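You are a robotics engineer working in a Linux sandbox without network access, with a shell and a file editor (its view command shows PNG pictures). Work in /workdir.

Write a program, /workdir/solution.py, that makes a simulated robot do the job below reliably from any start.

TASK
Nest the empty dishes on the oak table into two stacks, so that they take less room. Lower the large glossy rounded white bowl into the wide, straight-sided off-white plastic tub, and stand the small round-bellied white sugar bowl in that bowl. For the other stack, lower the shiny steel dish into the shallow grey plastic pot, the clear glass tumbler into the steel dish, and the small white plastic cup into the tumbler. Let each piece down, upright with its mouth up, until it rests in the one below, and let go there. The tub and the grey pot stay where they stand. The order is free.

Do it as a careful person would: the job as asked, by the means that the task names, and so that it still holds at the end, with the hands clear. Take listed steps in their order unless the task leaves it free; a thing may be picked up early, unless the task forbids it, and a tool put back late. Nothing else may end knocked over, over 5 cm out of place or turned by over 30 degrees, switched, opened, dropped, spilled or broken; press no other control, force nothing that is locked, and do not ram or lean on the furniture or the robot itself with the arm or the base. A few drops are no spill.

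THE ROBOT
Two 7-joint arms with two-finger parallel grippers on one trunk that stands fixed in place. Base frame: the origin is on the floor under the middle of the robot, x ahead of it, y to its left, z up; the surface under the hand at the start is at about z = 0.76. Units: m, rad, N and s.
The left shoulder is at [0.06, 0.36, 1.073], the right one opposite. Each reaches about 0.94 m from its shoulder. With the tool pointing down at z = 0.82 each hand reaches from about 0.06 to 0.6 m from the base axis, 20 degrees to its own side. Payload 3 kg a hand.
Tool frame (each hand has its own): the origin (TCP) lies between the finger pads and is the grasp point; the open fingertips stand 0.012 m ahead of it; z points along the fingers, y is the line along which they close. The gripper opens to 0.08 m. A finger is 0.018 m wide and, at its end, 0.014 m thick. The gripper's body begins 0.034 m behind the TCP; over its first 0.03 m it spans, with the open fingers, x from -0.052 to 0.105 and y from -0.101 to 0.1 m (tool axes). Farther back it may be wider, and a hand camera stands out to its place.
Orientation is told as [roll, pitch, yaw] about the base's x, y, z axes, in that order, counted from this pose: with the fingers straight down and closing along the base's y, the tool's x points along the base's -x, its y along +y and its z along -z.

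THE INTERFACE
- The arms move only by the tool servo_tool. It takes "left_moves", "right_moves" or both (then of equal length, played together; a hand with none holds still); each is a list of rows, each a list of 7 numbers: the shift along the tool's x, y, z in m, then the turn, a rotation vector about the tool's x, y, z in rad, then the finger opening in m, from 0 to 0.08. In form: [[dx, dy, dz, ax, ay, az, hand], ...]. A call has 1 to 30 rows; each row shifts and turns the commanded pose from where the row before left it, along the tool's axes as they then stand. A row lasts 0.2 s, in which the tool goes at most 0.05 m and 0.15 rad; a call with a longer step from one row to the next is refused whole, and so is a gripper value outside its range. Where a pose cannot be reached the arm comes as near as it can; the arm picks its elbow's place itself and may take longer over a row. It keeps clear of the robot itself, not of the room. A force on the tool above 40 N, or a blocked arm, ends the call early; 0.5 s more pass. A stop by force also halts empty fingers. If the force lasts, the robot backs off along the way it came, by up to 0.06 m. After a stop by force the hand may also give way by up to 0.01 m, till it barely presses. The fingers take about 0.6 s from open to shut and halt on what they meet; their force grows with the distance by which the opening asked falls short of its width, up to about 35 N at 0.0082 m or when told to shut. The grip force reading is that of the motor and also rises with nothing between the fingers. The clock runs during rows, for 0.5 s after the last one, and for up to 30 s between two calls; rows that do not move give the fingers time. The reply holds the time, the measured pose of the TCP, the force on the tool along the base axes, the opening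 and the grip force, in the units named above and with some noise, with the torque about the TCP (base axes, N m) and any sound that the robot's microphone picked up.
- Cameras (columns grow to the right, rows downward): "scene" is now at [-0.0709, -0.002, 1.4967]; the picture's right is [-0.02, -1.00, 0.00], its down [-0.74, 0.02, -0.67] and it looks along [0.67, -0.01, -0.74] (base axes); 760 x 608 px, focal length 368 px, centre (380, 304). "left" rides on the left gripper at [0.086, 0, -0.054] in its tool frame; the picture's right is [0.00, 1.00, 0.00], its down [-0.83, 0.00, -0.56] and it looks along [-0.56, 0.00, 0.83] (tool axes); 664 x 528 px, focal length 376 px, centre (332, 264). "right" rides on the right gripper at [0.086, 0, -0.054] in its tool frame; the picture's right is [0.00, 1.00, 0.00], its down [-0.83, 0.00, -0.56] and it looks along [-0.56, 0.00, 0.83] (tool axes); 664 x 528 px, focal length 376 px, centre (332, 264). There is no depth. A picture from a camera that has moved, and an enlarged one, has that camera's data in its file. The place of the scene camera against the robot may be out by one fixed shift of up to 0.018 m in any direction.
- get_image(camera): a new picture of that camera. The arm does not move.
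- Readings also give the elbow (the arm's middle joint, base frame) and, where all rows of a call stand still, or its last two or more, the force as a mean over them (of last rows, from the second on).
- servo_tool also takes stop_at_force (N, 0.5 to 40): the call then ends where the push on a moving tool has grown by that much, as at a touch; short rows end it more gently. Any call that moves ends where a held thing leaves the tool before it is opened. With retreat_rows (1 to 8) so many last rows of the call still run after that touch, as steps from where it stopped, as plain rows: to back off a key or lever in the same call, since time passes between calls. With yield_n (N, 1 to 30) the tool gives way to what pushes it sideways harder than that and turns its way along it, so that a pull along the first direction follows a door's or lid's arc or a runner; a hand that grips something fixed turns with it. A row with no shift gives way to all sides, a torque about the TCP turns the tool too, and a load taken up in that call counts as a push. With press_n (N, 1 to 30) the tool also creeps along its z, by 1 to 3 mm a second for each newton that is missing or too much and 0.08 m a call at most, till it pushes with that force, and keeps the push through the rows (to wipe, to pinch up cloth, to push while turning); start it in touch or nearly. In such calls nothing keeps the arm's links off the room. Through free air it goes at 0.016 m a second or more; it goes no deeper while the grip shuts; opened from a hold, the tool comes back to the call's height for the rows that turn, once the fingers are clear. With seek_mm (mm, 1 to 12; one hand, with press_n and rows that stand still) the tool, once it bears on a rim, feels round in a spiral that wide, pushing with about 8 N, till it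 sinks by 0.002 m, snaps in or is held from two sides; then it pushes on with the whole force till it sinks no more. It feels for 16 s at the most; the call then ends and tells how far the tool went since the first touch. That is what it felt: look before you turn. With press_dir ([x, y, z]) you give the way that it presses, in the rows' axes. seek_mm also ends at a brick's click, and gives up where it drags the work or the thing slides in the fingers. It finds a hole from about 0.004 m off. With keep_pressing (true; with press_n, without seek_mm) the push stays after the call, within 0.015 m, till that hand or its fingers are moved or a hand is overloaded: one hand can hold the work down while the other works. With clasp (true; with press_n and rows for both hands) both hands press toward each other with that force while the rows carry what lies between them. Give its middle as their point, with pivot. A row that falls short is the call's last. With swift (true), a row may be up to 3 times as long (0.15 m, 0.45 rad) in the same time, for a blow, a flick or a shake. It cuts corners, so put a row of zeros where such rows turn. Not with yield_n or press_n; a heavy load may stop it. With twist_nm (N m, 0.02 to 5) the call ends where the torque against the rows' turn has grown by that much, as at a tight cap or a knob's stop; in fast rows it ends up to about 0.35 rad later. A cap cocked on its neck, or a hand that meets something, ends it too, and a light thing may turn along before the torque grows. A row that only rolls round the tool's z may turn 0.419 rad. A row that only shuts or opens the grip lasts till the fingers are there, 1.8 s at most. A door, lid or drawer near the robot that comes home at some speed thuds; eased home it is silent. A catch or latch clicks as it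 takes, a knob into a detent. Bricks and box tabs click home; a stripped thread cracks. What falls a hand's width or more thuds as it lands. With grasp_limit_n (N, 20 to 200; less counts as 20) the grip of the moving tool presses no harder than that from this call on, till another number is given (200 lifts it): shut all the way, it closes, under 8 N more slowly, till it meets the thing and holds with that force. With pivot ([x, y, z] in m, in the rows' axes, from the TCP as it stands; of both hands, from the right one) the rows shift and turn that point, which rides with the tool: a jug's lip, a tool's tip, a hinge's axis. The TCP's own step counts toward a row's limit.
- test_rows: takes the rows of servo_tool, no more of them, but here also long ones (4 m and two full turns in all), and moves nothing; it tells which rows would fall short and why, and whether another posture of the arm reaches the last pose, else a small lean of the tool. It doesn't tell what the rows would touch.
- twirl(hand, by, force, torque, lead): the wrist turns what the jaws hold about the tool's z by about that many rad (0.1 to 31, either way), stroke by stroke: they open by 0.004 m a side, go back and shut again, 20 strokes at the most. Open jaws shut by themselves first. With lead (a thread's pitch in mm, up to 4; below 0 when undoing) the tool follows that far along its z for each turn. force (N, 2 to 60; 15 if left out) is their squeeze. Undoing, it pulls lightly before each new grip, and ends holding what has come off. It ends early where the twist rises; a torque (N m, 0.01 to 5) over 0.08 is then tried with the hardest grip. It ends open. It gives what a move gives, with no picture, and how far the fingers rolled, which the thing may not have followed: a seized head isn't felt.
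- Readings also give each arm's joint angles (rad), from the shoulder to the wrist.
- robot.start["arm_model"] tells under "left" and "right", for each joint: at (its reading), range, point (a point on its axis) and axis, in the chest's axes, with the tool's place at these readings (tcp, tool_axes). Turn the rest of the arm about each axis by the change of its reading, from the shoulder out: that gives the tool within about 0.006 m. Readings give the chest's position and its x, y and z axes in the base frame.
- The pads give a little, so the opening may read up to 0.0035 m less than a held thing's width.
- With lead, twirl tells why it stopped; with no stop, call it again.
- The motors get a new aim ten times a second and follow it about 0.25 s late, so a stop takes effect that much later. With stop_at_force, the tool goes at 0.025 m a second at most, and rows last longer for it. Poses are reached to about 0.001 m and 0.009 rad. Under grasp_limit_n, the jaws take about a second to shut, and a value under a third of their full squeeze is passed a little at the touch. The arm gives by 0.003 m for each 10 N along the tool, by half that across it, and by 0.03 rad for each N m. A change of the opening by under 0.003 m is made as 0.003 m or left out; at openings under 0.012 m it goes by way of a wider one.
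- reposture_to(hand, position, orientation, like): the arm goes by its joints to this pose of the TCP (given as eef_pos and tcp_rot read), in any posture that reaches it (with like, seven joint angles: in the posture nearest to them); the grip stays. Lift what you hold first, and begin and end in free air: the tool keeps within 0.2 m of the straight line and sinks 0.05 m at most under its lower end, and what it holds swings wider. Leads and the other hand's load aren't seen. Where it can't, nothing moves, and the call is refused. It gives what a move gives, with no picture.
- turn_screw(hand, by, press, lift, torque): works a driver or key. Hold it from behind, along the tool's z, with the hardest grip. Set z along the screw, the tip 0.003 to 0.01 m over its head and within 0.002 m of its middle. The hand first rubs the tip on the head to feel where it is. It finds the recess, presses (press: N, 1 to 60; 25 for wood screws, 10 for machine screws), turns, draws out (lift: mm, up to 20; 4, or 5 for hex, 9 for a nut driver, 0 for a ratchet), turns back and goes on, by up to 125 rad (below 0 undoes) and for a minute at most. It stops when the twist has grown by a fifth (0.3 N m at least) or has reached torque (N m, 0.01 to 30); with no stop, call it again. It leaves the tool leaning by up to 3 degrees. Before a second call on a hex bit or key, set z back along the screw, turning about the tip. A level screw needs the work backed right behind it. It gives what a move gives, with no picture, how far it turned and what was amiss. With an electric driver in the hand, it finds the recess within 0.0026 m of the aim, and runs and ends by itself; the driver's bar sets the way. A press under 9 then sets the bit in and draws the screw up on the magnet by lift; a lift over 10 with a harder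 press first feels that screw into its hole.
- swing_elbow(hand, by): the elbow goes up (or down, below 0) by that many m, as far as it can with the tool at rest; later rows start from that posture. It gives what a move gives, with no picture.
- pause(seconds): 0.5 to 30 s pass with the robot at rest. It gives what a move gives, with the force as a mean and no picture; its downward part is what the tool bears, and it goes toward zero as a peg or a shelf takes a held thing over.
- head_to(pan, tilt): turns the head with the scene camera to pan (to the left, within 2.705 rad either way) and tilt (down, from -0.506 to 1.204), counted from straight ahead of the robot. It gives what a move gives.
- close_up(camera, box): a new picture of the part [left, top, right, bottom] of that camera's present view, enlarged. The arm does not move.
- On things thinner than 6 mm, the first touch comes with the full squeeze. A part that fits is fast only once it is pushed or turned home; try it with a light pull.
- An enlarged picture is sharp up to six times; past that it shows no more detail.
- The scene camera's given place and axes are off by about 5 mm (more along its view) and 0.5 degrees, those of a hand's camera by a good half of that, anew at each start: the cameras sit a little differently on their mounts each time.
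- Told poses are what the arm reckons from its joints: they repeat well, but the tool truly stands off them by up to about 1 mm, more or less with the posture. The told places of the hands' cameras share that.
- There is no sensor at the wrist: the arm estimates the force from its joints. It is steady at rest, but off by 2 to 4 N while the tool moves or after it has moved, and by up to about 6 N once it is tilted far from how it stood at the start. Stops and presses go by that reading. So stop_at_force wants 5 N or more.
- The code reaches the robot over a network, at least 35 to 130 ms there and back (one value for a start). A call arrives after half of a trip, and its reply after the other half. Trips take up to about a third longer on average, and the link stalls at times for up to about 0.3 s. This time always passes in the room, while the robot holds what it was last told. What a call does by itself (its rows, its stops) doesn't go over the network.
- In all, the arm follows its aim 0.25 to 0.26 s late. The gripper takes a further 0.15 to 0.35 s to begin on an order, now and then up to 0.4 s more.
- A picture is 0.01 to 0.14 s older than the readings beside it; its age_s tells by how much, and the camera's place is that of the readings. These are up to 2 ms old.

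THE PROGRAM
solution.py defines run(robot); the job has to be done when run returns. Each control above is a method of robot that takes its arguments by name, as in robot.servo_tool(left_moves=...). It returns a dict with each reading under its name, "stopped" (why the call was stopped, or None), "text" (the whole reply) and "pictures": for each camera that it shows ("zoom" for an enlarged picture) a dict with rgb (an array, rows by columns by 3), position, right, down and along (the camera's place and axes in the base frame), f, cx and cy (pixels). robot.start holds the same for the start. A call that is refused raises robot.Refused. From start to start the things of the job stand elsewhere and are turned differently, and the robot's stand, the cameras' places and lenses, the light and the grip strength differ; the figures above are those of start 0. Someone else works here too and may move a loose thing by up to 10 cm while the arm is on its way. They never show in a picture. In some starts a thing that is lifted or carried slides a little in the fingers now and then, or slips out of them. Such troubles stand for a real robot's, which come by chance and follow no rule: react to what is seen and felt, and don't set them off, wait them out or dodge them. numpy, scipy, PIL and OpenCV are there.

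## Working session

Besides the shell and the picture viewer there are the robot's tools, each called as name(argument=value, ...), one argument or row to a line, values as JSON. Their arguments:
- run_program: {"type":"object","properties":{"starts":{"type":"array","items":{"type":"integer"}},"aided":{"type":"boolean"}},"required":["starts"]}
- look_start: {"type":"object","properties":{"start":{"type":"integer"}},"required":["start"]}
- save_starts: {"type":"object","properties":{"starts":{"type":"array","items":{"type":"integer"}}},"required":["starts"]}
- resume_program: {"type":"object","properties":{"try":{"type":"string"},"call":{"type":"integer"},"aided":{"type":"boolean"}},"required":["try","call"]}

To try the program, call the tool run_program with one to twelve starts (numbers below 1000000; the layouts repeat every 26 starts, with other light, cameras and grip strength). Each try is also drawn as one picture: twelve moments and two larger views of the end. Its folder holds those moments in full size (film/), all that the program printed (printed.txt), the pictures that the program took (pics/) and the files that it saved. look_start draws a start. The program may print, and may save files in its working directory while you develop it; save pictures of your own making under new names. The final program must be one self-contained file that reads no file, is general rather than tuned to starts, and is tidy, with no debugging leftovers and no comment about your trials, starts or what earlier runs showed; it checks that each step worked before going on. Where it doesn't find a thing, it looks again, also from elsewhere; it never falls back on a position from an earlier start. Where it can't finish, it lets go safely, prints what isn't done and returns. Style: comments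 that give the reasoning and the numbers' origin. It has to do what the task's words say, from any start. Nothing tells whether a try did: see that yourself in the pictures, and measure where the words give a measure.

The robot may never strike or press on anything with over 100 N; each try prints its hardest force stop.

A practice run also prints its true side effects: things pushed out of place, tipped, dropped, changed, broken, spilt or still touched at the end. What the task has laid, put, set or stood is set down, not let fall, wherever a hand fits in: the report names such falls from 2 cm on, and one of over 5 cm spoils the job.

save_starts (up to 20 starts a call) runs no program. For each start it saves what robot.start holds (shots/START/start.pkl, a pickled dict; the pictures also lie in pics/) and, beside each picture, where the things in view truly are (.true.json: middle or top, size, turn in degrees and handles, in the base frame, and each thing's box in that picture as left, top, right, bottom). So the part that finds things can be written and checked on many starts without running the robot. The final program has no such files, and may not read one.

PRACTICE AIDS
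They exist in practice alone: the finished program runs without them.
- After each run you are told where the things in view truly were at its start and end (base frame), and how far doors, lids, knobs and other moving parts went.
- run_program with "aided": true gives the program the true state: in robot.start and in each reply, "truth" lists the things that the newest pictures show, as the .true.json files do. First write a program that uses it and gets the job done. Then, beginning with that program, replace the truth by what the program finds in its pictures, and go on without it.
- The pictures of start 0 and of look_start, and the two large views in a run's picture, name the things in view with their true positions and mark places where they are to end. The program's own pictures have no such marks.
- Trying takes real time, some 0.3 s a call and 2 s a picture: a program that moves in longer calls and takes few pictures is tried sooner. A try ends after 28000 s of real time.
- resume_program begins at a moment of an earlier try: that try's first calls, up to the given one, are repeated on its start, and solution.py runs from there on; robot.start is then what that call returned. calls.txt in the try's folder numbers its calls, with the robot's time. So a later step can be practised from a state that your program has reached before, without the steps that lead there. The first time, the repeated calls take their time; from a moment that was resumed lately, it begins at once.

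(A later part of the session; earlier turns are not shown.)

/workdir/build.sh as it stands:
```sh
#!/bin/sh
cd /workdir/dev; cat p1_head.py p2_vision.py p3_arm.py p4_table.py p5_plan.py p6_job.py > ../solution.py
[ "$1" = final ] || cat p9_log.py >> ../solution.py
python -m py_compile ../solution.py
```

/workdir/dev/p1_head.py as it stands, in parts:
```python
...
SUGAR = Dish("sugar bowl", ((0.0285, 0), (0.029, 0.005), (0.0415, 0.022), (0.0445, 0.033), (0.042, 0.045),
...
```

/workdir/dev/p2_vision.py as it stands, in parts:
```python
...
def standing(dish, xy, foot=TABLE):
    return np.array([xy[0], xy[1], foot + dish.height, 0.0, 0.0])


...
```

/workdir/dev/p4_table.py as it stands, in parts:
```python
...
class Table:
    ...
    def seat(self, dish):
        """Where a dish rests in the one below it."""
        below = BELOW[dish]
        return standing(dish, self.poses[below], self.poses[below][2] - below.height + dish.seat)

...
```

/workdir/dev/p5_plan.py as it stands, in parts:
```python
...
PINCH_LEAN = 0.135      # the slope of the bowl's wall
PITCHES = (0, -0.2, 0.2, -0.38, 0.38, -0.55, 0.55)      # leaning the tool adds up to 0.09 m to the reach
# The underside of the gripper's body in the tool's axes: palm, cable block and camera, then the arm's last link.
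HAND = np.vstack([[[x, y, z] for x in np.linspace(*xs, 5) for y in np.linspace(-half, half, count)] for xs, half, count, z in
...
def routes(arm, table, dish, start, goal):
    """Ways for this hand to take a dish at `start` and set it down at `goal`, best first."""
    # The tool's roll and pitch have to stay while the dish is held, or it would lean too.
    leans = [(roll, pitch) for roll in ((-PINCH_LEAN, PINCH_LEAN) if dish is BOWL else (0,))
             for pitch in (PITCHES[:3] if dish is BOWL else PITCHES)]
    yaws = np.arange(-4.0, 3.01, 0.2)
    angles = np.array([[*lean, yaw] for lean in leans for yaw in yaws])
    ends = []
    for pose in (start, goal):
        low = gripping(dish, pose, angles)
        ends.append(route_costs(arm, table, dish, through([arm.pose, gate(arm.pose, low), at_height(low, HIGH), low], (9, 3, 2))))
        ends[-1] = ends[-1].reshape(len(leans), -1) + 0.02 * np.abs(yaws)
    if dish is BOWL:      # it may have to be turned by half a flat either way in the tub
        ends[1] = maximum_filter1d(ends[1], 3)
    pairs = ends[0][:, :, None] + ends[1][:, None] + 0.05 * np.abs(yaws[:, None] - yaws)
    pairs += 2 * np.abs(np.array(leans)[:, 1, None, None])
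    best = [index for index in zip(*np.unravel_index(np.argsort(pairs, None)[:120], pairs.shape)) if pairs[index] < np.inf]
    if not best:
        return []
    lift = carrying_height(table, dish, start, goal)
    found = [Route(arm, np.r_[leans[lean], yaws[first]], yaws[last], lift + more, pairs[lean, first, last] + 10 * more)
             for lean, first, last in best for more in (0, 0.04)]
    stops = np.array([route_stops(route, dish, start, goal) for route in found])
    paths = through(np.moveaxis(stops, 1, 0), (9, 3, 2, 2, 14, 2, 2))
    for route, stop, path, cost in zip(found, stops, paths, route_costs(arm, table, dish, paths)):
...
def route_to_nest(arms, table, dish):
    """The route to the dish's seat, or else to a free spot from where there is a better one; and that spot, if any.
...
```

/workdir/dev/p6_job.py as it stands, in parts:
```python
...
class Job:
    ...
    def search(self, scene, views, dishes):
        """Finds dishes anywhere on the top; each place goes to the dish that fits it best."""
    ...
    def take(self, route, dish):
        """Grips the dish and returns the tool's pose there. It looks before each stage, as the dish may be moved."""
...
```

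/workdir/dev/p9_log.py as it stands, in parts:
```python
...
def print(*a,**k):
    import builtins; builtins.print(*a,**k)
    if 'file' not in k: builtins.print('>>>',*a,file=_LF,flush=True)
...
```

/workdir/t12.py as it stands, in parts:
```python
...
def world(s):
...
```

```bash
cd /workdir && ./build.sh; grep -E "ROUTE|sugar bowl 1|held|grip 0.045|TOUCH|>>>" runs/024_start227/log.txt | cut -c1-150
```

```text
[24 34s] ROUTE sugar left [ 0.  -0.7 -1. ] -1.0 lift 0.785 cost 4.02 [0.8857 0.0402 0.825  0.     0.    ]
[28 51s]   confirm sugar bowl 1 sup 0.51 shown 0.50 d [ 0.7 -1.3  0.5  0.   0. ] err [ 1.4 -1.2  1. ] tilt 0.0/0 
[30 56s]   confirm sugar bowl 1 sup 0.36 shown 1.00 d [-0.3  1.6  2.4  0.   0. ] err [1.1 0.5 2.9] tilt 0.0/0 
[32 64s]   grip 0.045 -> 0.0385 0.1 F [1.3, 0.6, 6.7]
[35 66s]   held sugar bowl sup 0.31 d [ 0.3  2.4 -0.8  5.6  5.1] err [1.5 0.1 1.7] tilt 0.4/0
[35 66s]   held sugar bowl sup 0.30 d [-0.2  1.7 -0.9 18.1 -8.5] err [ 1.4 -0.2  1.7] tilt 1.1/0
[38 71s]   move l [ 0.884  0.04   0.805  0.002 -0.7   -1.005] off [ 0.2  0.7 22.1] F [0.7, 0.2, 1.2] op 0.0389 TOUCH
[42 77s]   confirm sugar bowl 1 sup 0.48 shown 0.47 d [-1.  -0.9  0.5  0.   0. ] err [0.7 0.3 1. ] tilt 0.0/0 
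[45 82s] ROUTE sugar left [ 0.   0.7 -3.4] -3.4 lift 0.785 cost 2.09 [0.8857 0.0452 0.825  0.     0.    ]
[49 91s]   confirm sugar bowl 1 sup 0.47 shown 0.61 d [-1.9 -0.4 -0.4  0.   0. ] err [-0.2  0.8  0.1] tilt 0.0/0 
[51 96s]   confirm sugar bowl 1 sup 0.41 shown 0.52 d [ 0.  -0.4  1.2  0.   0. ] err [-0.2  0.4  1.7] tilt 0.0/0 
[53 104s]   grip 0.045 -> 0.0389 0.1 F [2.9, 0.9, 4.2]
[56 106s]   held sugar bowl sup 0.47 d [ -1.4   0.3  -0.6 -36.5   4.6] err [ 0.1 -0.5  2.6] tilt 2.1/0
[56 106s]   held sugar bowl sup 0.47 d [-1.  -0.1 -1.7  9.9 65.1] err [-1.4  0.6  1.6] tilt 3.8/0
[59 112s]   move l [ 0.884  0.046  0.805 -0.049  0.693 -3.427] off [ 0.6  0.4 23.2] F [1.6, 2.4, 0.2] op 0.0389 TOUCH
[60 113s]   move l [ 0.884  0.046  0.805 -0.049  0.693 -3.427] off [ 0.4  0.5 23.2] F [1.0, 2.4, 0.9] op 0.0389 TOUCH
[64 119s]   confirm sugar bowl 1 sup 0.48 shown 0.62 d [1.7 3.3 0.4 0.  0. ] err [0.3 0.5 0.9] tilt 0.0/0 
[67 127s] ROUTE sugar left [ 0.  -0.8 -1. ] -1.0 lift 0.785 cost 2.73 [0.8857 0.0502 0.825  0.     0.    ]
[71 134s]   confirm sugar bowl 1 sup 0.51 shown 0.33 d [ 3.3  1.4 -0.3  0.   0. ] err [ 2.  -1.4  0.2] tilt 0.0/0 
[74 141s]   confirm sugar bowl 1 sup 0.29 shown 1.00 d [-0.8  1.6  2.6  0.   0. ] err [1.2 0.2 3.1] tilt 0.0/0 
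[76 148s]   grip 0.045 -> 0.0374 0.1 F [0.0, -0.8, 5.4]
[79 150s]   held sugar bowl sup 0.27 d [  0.1   1.7  -1.8 -12.1  13.6] err [0.9 0.4 1.7] tilt 1.0/1
[79 150s]   held sugar bowl sup 0.28 d [  0.    2.   -1.6 -17.7  15.7] err [0.8 0.5 1.8] tilt 1.4/1
[82 156s]   move l [ 0.884  0.051  0.806 -0.005 -0.799 -1.   ] off [ 0.7  0.4 22.2] F [0.2, -0.7, 1.2] op 0.0374 TOUCH
[86 160s]   confirm sugar bowl 1 sup 0.49 shown 0.38 d [-0.3 -1.6 -0.2  0.   0. ] err [ 2.4 -1.4  0.3] tilt 0.0/0 
[89 166s] ROUTE sugar left [ 0.   0.8 -3.4] -3.4 lift 0.785 cost 2.06 [0.8857 0.0552 0.825  0.     0.    ]
[93 175s]   confirm sugar bowl 1 sup 0.51 shown 0.47 d [-2.7  0.2 -0.4  0.   0. ] err [-0.   0.4  0.1] tilt 0.0/0 
[96 182s]   confirm sugar bowl 1 sup 0.47 shown 0.51 d [ 0.8 -1.   0.1  0.   0. ] err [ 0.8 -0.6  0.6] tilt 0.0/0 
[98 189s]   grip 0.045 -> 0.0374 0.0 F [-5.4, 5.2, 16.0]
[101 192s]   held sugar bowl sup 0.51 d [ -1.5   0.2  -1.4 -20.6   9.3] err [-0.9 -0.5  2.5] tilt 1.3/1
[101 192s]   held sugar bowl sup 0.51 d [-0.6 -0.2 -2.3  3.8 84.2] err [-2.4 -0.1  1.8] tilt 4.8/1
[104 197s]   move l [ 0.884  0.056  0.806  0.003  0.796 -3.394] off [ 0.3  0.4 23.6] F [0.7, 1.9, 1.6] op 0.0385 TOUCH
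[105 198s]   move l [ 0.884  0.056  0.806  0.003  0.796 -3.394] off [-0.2 -0.1 23.3] F [2.3, 1.0, 2.2] op 0.0389 TOUCH
[109 204s]   confirm sugar bowl 1 sup 0.46 shown 0.50 d [0.2 1.  0.1 0.  0. ] err [-0.2  1.2  0.6] tilt 0.0/0 
[112 212s] ROUTE sugar left [ 0.  -0.9 -1. ] -1.0 lift 0.785 cost 2.57 [0.8857 0.0602 0.825  0.     0.    ]
[116 218s]   confirm sugar bowl 1 sup 0.26 shown 0.17 d [ 2.3 -1.1 -0.   0.   0. ] err [ 2.  -0.9  0.5] tilt 0.0/0 NO
>>> -0.9 the sugar bowl isn't where it was
[139 253s] ROUTE sugar left [ 0.   0.9 -3. ] -3.0 lift 0.785 cost 2.48 [0.8861 0.0607 0.825  0.     0.    ]
[143 265s]   confirm sugar bowl 1 sup 0.49 shown 0.39 d [-0.2  0.6  0.1  0.   0. ] err [-0.   1.3  0.6] tilt 0.0/0 
[145 270s]   confirm sugar bowl 1 sup 0.53 shown 0.49 d [ 0.4 -1.4  0.8  0.   0. ] err [ 0.4 -0.1  1.3] tilt 0.0/0 
[147 278s]   grip 0.045 -> 0.0382 0.1 F [0.3, 3.8, 9.0]
[150 280s]   held sugar bowl sup 0.53 d [ -2.4  -0.3  -2.  -31.5  -3.5] err [-0.8 -0.9  3.2] tilt 1.8/2
[150 280s]   held sugar bowl sup 0.56 d [ -0.   -0.9  -4.2  22.8 134.6] err [-2.9  0.2  1.3] tilt 7.8/2
[153 285s]   move l [ 0.885  0.061  0.806 -0.006  0.903 -3.011] off [ 0.3 -0.6 24.6] F [1.9, 2.6, 1.6] op 0.04 TOUCH
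[154 287s]   move l [ 0.885  0.061  0.806 -0.006  0.903 -3.011] off [ 0.4 -0.4 24.6] F [1.1, 2.9, 2.7] op 0.04 TOUCH
[158 292s]   confirm sugar bowl 1 sup 0.50 shown 0.40 d [2.7 1.3 0.1 0.  0. ] err [0.8 1.  0.6] tilt 0.0/0 
```

```bash
cd /workdir && cat /tmp/d?.txt | python -c "
import sys,re,collections
C=collections.Counter()
for l in sys.stdin:
    for p in re.findall(r'p([+-]\d\.\d+)',l): C[l.split()[1],abs(float(p))]+=1
print(sorted(C.items()))"
python - <<'EOF'
def edit(p,*pairs):
    s=open(p).read()
    for a,b in pairs:
        assert s.count(a)==1,(p,s.count(a),a); s=s.replace(a,b)
    open(p,'w').write(s)
edit('dev/p5_plan.py',
 ("PITCHES = (0, -0.2, 0.2, -0.38, 0.38, -0.55, 0.55)      # leaning the tool adds up to 0.09 m to the reach\n",
  """# Leaning the tool adds up to 0.11 m to the reach. Past 0.55 rad the fingers' cranks bear on a rim, so that is a last
# resort, and only for the sugar bowl, whose neck keeps it on the pads.
PITCHES = (0, -0.2, 0.2, -0.38, 0.38, -0.55, 0.55, -0.75, 0.75, 0.9)
"""),
 ("(PITCHES[:3] if dish is BOWL else PITCHES)","PITCHES[:{BOWL: 3, SUGAR: 10}.get(dish, 7)]"),
 ("    pairs += 2 * np.abs(np.array(leans)[:, 1, None, None])\n","    pitches = np.abs(np.array(leans)[:, 1, None, None])\n    pairs += 2 * pitches + 1.5 * (pitches > 0.55)\n"))
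EOF
./build.sh
cat > t20.py <<'EOF'
exec(open('t12.py').read().split("if __name__")[0])
import re
for l in open('/tmp/d0.txt').readlines()+open('/tmp/d1.txt').readlines():
    if 'FAIL' not in l: continue
    s=int(l.split()[0]); xy=[float(x) for x in re.search(r'\[(.*?)\]',l)[1].split()]
    arms,t=world(s); t.poses[BOWL]=t.seat(BOWL); t.poses[SUGAR]=standing(SUGAR,xy); t0=time.process_time()
    try: r,spot=route_to_nest(arms,t,SUGAR); o='%s %.2f h%.2f c%.1f %s'%(r.arm.side,r.take[1],r.lift,r.cost,spot is not None)
    except Setback: o='FAIL'
    print(s,re.search(r'reach \S+',l)[0],o,'%.0fs'%(time.process_time()-t0))
EOF
python t20.py | sort -k3
```

```text
[(('bowl', 0.0), 53), (('cup', 0.0), 72), (('cup', 0.38), 6), (('dish', 0.0), 71), (('dish', 0.2), 1), (('dish', 0.38), 4), (('dish', 0.55), 2), (('sugar', 0.0), 152), (('sugar', 0.2), 44), (('sugar', 0.38), 21), (('sugar', 0.55), 18), (('tumbler', 0.0), 44), (('tumbler', 0.2), 5), (('tumbler', 0.38), 3)]
22 reach 0.83 FAIL 6s
17 reach 0.92 right 0.90 h0.91 c6.8 True 14s
14 reach 0.93 left -0.75 h0.79 c3.7 True 12s
17 reach 0.93 right -0.75 h0.79 c3.6 True 12s
19 reach 0.93 right -0.75 h0.79 c3.8 True 18s
2 reach 0.94 FAIL 5s
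13 reach 0.94 FAIL 6s
13 reach 0.94 FAIL 6s
13 reach 0.94 left -0.75 h0.82 c4.8 True 11s
17 reach 0.94 right -0.75 h0.79 c4.7 True 9s
15 reach 0.95 FAIL 6s
19 reach 0.96 FAIL 6s
21 reach 0.96 FAIL 6s
9 reach 0.96 FAIL 6s
2 reach 0.97 FAIL 5s
9 reach 0.97 FAIL 6s
21 reach 0.98 FAIL 6s
21 reach 0.98 FAIL 6s
9 reach 0.98 FAIL 7s
17 reach 1.00 FAIL 7s
```

```bash
cd /workdir && ./build.sh final && wc -l solution.py && python -m pyflakes solution.py; sed -n 1,260p solution.py
```

```text
999 solution.py
"""Nest the dishes on the oak table into two stacks."""
from contextlib import suppress
from copy import copy
from dataclasses import dataclass, replace

import cv2
import numpy as np
from scipy.ndimage import binary_dilation, binary_opening, distance_transform_edt, map_coordinates, maximum_filter1d
from scipy.optimize import least_squares
from scipy.spatial.transform import Rotation

TABLE = 0.76
UP = np.array([0.0, 0.0, 1.0])
SIDE = {"left": 1.0, "right": -1.0}


@dataclass(frozen=True)
class Dish:
    """A round dish; all sizes are measured on the dishes themselves."""
    name: str
    wall: tuple           # (radius, height) of the outer wall, from the foot to the rim
    mouth: float          # inner radius at the rim
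    rings: tuple          # (radius, height) of the circles that show as edges inside it
    seat: float = 0.0     # height of its foot over the foot of the dish it rests in
    play: float = 0.006   # how far that height may be off
    loose: float = 0.0    # finger opening to go in and out with
    tight: float = 0.0    # finger opening to ask for to hold it

    @property
    def rim(self):
        return self.wall[-1][0]

    @property
    def height(self):
        return self.wall[-1][1]

    @property
    def radius(self):
        return max(r for r, _ in self.wall)


# The small dishes are held from inside, with an opening about 0.005 m over their width there (some 20 N). Spread
# harder, the pads bite into a thin wall and flick the dish round as they let go.
TUB = Dish("tub", ((0.0762, 0), (0.0832, 0.075)), 0.080, ((0.0725, 0.003),))
BOWL = Dish("bowl", ((0.0445, 0), (0.058, 0.0145), (0.0775, 0.039), (0.0842, 0.09)), 0.0808, (), 0.018, 0.022, 0.04, 0.0)
SUGAR = Dish("sugar bowl", ((0.0285, 0), (0.029, 0.005), (0.0415, 0.022), (0.0445, 0.033), (0.042, 0.045),
                            (0.037, 0.057), (0.039, 0.065)), 0.035, ((0.035, 0.065),), 0.004, 0.01, 0.016, 0.045)
POT = Dish("grey pot", ((0.0548, 0), (0.060, 0.04)), 0.057, ((0.0516, 0.004),))
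STEEL = Dish("steel dish", ((0.042, 0), (0.0548, 0.0355)), 0.0533, ((0.0403, 0.002),), 0.004, 0.006, 0.044, 0.0685)
TUMBLER = Dish("tumbler", ((0.0345, 0), (0.040, 0.092)), 0.0373, ((0.0373, 0.092), (0.0334, 0.012)), 0.002, 0.006, 0.02, 0.05)
CUP = Dish("cup", ((0.026, 0), (0.0342, 0.09)), 0.031, ((0.031, 0.09), (0.0232, 0.003)), 0.012, 0.006, 0.013, 0.036)
FLAT = 2 * np.pi / 14      # the walls bear on each other with 14 flats
STACKS = ((TUB, BOWL, SUGAR), (POT, STEEL, TUMBLER, CUP))
DISHES = STACKS[0] + STACKS[1]
BELOW = {dish: below for stack in STACKS for below, dish in zip(stack, stack[1:])}


class Setback(Exception):
    """A step didn't work out, and the table has to be looked over again."""


def turn(vector):
    return Rotation.from_rotvec(vector).as_matrix()


def unit(vectors):
    return vectors / np.linalg.norm(vectors, axis=-1, keepdims=True)


def circle(count):
    angle = np.linspace(0, 2 * np.pi, count, endpoint=False)
    return np.column_stack([np.cos(angle), np.sin(angle), np.zeros(count)])


# ---------------------------------------------------------------- seeing
# A dish's pose is [x, y, z, tilt about x, tilt about y] of the middle of its rim.

def standing(dish, xy, foot=TABLE):
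    return np.array([xy[0], xy[1], foot + dish.height, 0.0, 0.0])


def lean_of(pose):
    pose = np.asarray(pose)
    return turn(np.concatenate([pose[..., 3:], np.zeros_like(pose[..., :1])], -1))


def body_of(dish, pose, grown=0.0):
    """Points on the dish's outer wall."""
    rings = [(radius + grown) * circle(24) + (height - dish.height) * UP for radius, height in dish.wall]
    return pose[:3] + np.vstack(rings) @ lean_of(pose).T


def tones(rgb):
    """Brightness and warmth, both in steps of about a grey level. Warmth tells oak from dishes, also in shadow."""
    red, green, blue = np.moveaxis(rgb.astype(np.float32), -1, 0)
    return np.dstack([80 * np.log((red + green + blue) / 3 + 30), 150 * (red - blue) / (red + blue + 40)])


def edge_field(image):
    """Edges as doubled-angle vectors, so that light-on-dark and dark-on-light count alike.

    Each is scaled by the strongest edge nearby, so a crisp edge reads near 1 in any light. Grain (under
    2 levels a pixel) reads near 0, and so does a shadow's edge, which is as steep blurred as it is sharp.
    """
    def slopes(blur):
        smooth = cv2.GaussianBlur(image, (0, 0), blur)
        gx, gy = (cv2.Sobel(smooth, cv2.CV_32F, *order, scale=1 / 8) for order in ((1, 0), (0, 1)))
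        return (gx * gx).sum(-1), (gy * gy).sum(-1), (gx * gy).sum(-1)

    xx, yy, xy = slopes(0.7)
    scale = cv2.dilate(xx + yy, np.ones((3, 3))) + 3 * sum(slopes(4)[:2]) + 2.0 ** 2
    return np.dstack([(xx - yy) / scale, 2 * xy / scale])


def sample(image, pixels):
    """Bilinear values of an image at pixels of any shape; zero outside it."""
    flat = np.clip(pixels, -5, 5000).reshape(-1, pixels.shape[-2], 2).astype(np.float32)
    return cv2.remap(image, flat, None, cv2.INTER_LINEAR).reshape(pixels.shape[:-1] + image.shape[2:])


class View:
    """One picture. `mount` is the camera's correction (shift, turn; in its own axes), shared by all its pictures."""

    def __init__(self, picture, mount, hidden=(), scale=1.0):
        self.mount = mount
        self.told_place = np.array(picture["position"], float)
        self.told_axes = Rotation.from_matrix(np.column_stack(
            [picture["right"], picture["down"], picture["along"]])).as_matrix()
        self.focal = picture["f"] * scale
        self.centre = np.array([picture["cx"], picture["cy"]]) * scale - 0.5      # pixel i has its middle at i + 0.5
        self.rgb = cv2.resize(picture["rgb"], None, fx=scale, fy=scale, interpolation=cv2.INTER_AREA)
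        self.tones = tones(self.rgb)
        self.edges = edge_field(self.tones)
        self.seen = cv2.erode(1 - self.cover(hidden), np.ones((7, 7)), borderValue=0)
        self.fields = {}

    def without(self, solids):
        """The same picture with the parts left out that these convex point sets cover."""
        view = copy(self)
        view.seen, view.fields = self.seen * (1 - self.cover(solids)), {}
        return view

    def cover(self, solids):
        mask = np.zeros(self.tones.shape[:2], np.float32)
        for points in solids:
            cv2.fillConvexPoly(mask, cv2.convexHull(np.clip(self.project(points), -5000, 5000).round().astype(np.int32)), 1)
        return mask

    def field(self, blur):
        if blur not in self.fields:
            self.fields[blur] = cv2.GaussianBlur(self.edges * self.seen[..., None], (0, 0), blur)
        return self.fields[blur]

    def frame(self, mount=None):
        mount = self.mount if mount is None else mount
        return self.told_place + self.told_axes @ mount[:3], self.told_axes @ turn(mount[3:])

    def project(self, points, mount=None):
        place, axes = self.frame(mount)
        local = (points - place) @ axes
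        return local[..., :2] / np.maximum(local[..., 2:], 0.005) * self.focal + self.centre

    def shown(self, dish, pose):
        """The share of a dish's rim that lies in the picture and isn't hidden."""
        return sample(self.seen, self.project(pose[:3] + dish.rim * circle(48) @ lean_of(pose).T)).mean()

    def outline(self, dish, pose, body):
        """The dish's edges as this camera sees them: points and tangents, counted from the middle of its rim."""
        eye = (self.frame()[0] - pose[:3]) @ lean_of(pose)
        around = circle(72)
        step = min(6 / self.focal, 0.07 * dish.rim / np.linalg.norm(eye))      # 6 px apart, closer on a small far dish

        def ring(radius, height):
            return radius * around + (height - dish.height) * UP

        def spread(loop):
            """Points spread evenly along a closed line as the eye sees it, and the line's way at each."""
            loop = np.vstack([loop, loop[:1]])
            way = np.r_[0, np.linalg.norm(np.diff(unit(loop - eye), axis=0), axis=1).cumsum()]
            points = np.column_stack([np.interp(np.arange(0, way[-1], step), way, column) for column in loop.T])
            return points, unit(np.roll(points, -1, 0) - np.roll(points, 1, 0))

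        def off_axis(points):
            """How far from the dish's axis the lines of sight to these points pass the plane of the rim."""
            height = max(eye[2], 0.005)
            return np.linalg.norm(eye[:2] + (points - eye)[:, :2] * height / (height - points[:, 2:]), axis=1)

        edges = [np.hstack(spread(dish.rim * around))]
        for inner in dish.rings:
            edge = np.hstack(spread(ring(*inner)))
            edges.append(edge[off_axis(edge[:, :3]) < dish.mouth + 1e-4])
        if body:
            wall = np.vstack([ring(*outer) for outer in dish.wall])
            sight = (wall - eye) @ np.linalg.svd([wall.mean(0) - eye])[2].T
            edge = np.hstack(spread(wall[cv2.convexHull(np.float32(sight[:, 1:] / sight[:, :1]), returnPoints=False)[:, 0]]))
            edges.append(edge[(off_axis(edge[:, :3]) > dish.rim + 0.003) & (edge[:, 2] < -0.003)])
        return np.hsplit(np.vstack(edges), 2)

    def trace(self, dish, poses, body):
        """The edge points in the picture for each pose, and the way across the edge at each for the first pose."""
        points, tangents = self.outline(dish, poses[0], body)
        leans = lean_of(poses).transpose(0, 2, 1)
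        pixels = self.project(poses[:, None, :3] + points @ leans)
        way = self.project(poses[0, :3] + (points + 1e-3 * tangents) @ leans[0]) - pixels[0]
        return pixels, np.arctan2(way[:, 0], -way[:, 1])

    def agreement(self, dish, poses, body, blur=0.6):
        """For each pose and edge point: how well the picture has an edge there that runs the same way."""
        pixels, across = self.trace(dish, poses, body)
        field = sample(self.field(blur), pixels)
        return field[..., 0] * np.cos(2 * across) + field[..., 1] * np.sin(2 * across), sample(self.seen, pixels[0])

    def slopes(self, dish, pose, body):
        """By how many pixels each visible edge point moves across its edge, per unit of each number of the pose."""
        pixels, across = self.trace(dish, pose + 1e-4 * np.eye(6, 5, -1), body)
        moved = (pixels[1:] - pixels[0]) / 1e-4
        return (moved[..., 0] * np.cos(across) + moved[..., 1] * np.sin(across))[:, sample(self.seen, pixels[0]) > 0.5]

    def rim_map(self, dish, height, xs, ys):
        """Evidence for the dish's rim around each (x, y) of a grid at that height, and the share of it in view."""
        step = xs[1] - xs[0]
        pad = int(dish.rim / step) + 4
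        grow = np.arange(-pad, pad + 1) * step
        gx, gy = np.meshgrid(np.r_[xs[0] + grow[:pad], xs, xs[-1] + grow[-pad:]],
                             np.r_[ys[0] + grow[:pad], ys, ys[-1] + grow[-pad:]])
        pixels = self.project(np.dstack([gx, gy, np.full_like(gx, height)]))
        seen = cv2.erode(sample(self.seen, pixels), np.ones((3, 3)))
        field = edge_field(sample(cv2.GaussianBlur(self.tones, (0, 0), 0.8), pixels)) * seen[..., None]
        kx, ky = np.meshgrid(grow, grow)
        ring = np.exp(-0.5 * ((np.hypot(kx, ky) - dish.rim) / 0.0025) ** 2)
        ring /= ring.sum()
        angle = 2 * np.arctan2(ky, kx)
        evidence = (cv2.filter2D(field[..., 0], -1, ring * np.cos(angle))
                    + cv2.filter2D(field[..., 1], -1, ring * np.sin(angle)))
        return evidence[pad:-pad, pad:-pad], cv2.filter2D(seen, -1, ring)[pad:-pad, pad:-pad]


def fit(views, dish, guess, doubt, body=True):
    """The pose near `guess` whose edges fit the pictures best.

    `doubt` tells how far each number may be off, or, row by row, the ways in which the pose may be off.
    This is a shrinking random search, on blurred edges first, as edges give no slope from afar. Its steps are shaped
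    to move the edges by a given number of pixels, so it also follows ways that the pictures barely tell apart.
    """
    random = np.random.default_rng(0)
    ways = np.diag(doubt) if np.ndim(doubt) == 1 else doubt
    slopes = ways @ np.hstack([view.slopes(dish, guess, body) for view in views])
    stiffness = slopes @ slopes.T / max(slopes.shape[1], 1)
    best = np.zeros((1, len(ways)))
    for pixels, blur, count, keep in ((20, 2.5, 1200, 24), (5, 2.5, 240, 16), (2.5, 1.3, 240, 12), (1.5, 1.3, 200, 10),
                                      (1, 0.6, 200, 8), (0.6, 0.6, 160, 6), (0.4, 0.6, 120, 6), (0.2, 0.6, 120, 6)):
        shape = np.linalg.cholesky(np.linalg.inv(stiffness / pixels ** 2 + np.eye(len(ways))))
        steps = random.standard_normal((count, len(ways))) @ shape.T
        tries = np.vstack([best, np.resize(best, steps.shape) + steps])
        score = sum(view.agreement(dish, guess + tries @ ways, body, blur)[0].sum(1) for view in views)
        best = tries[np.argsort(0.5 * (tries ** 2).sum(1) - score)[:keep]]
    return guess + best[0] @ ways
def support(views, dish, pose, body=True):
python3.13: No module named pyflakes
```

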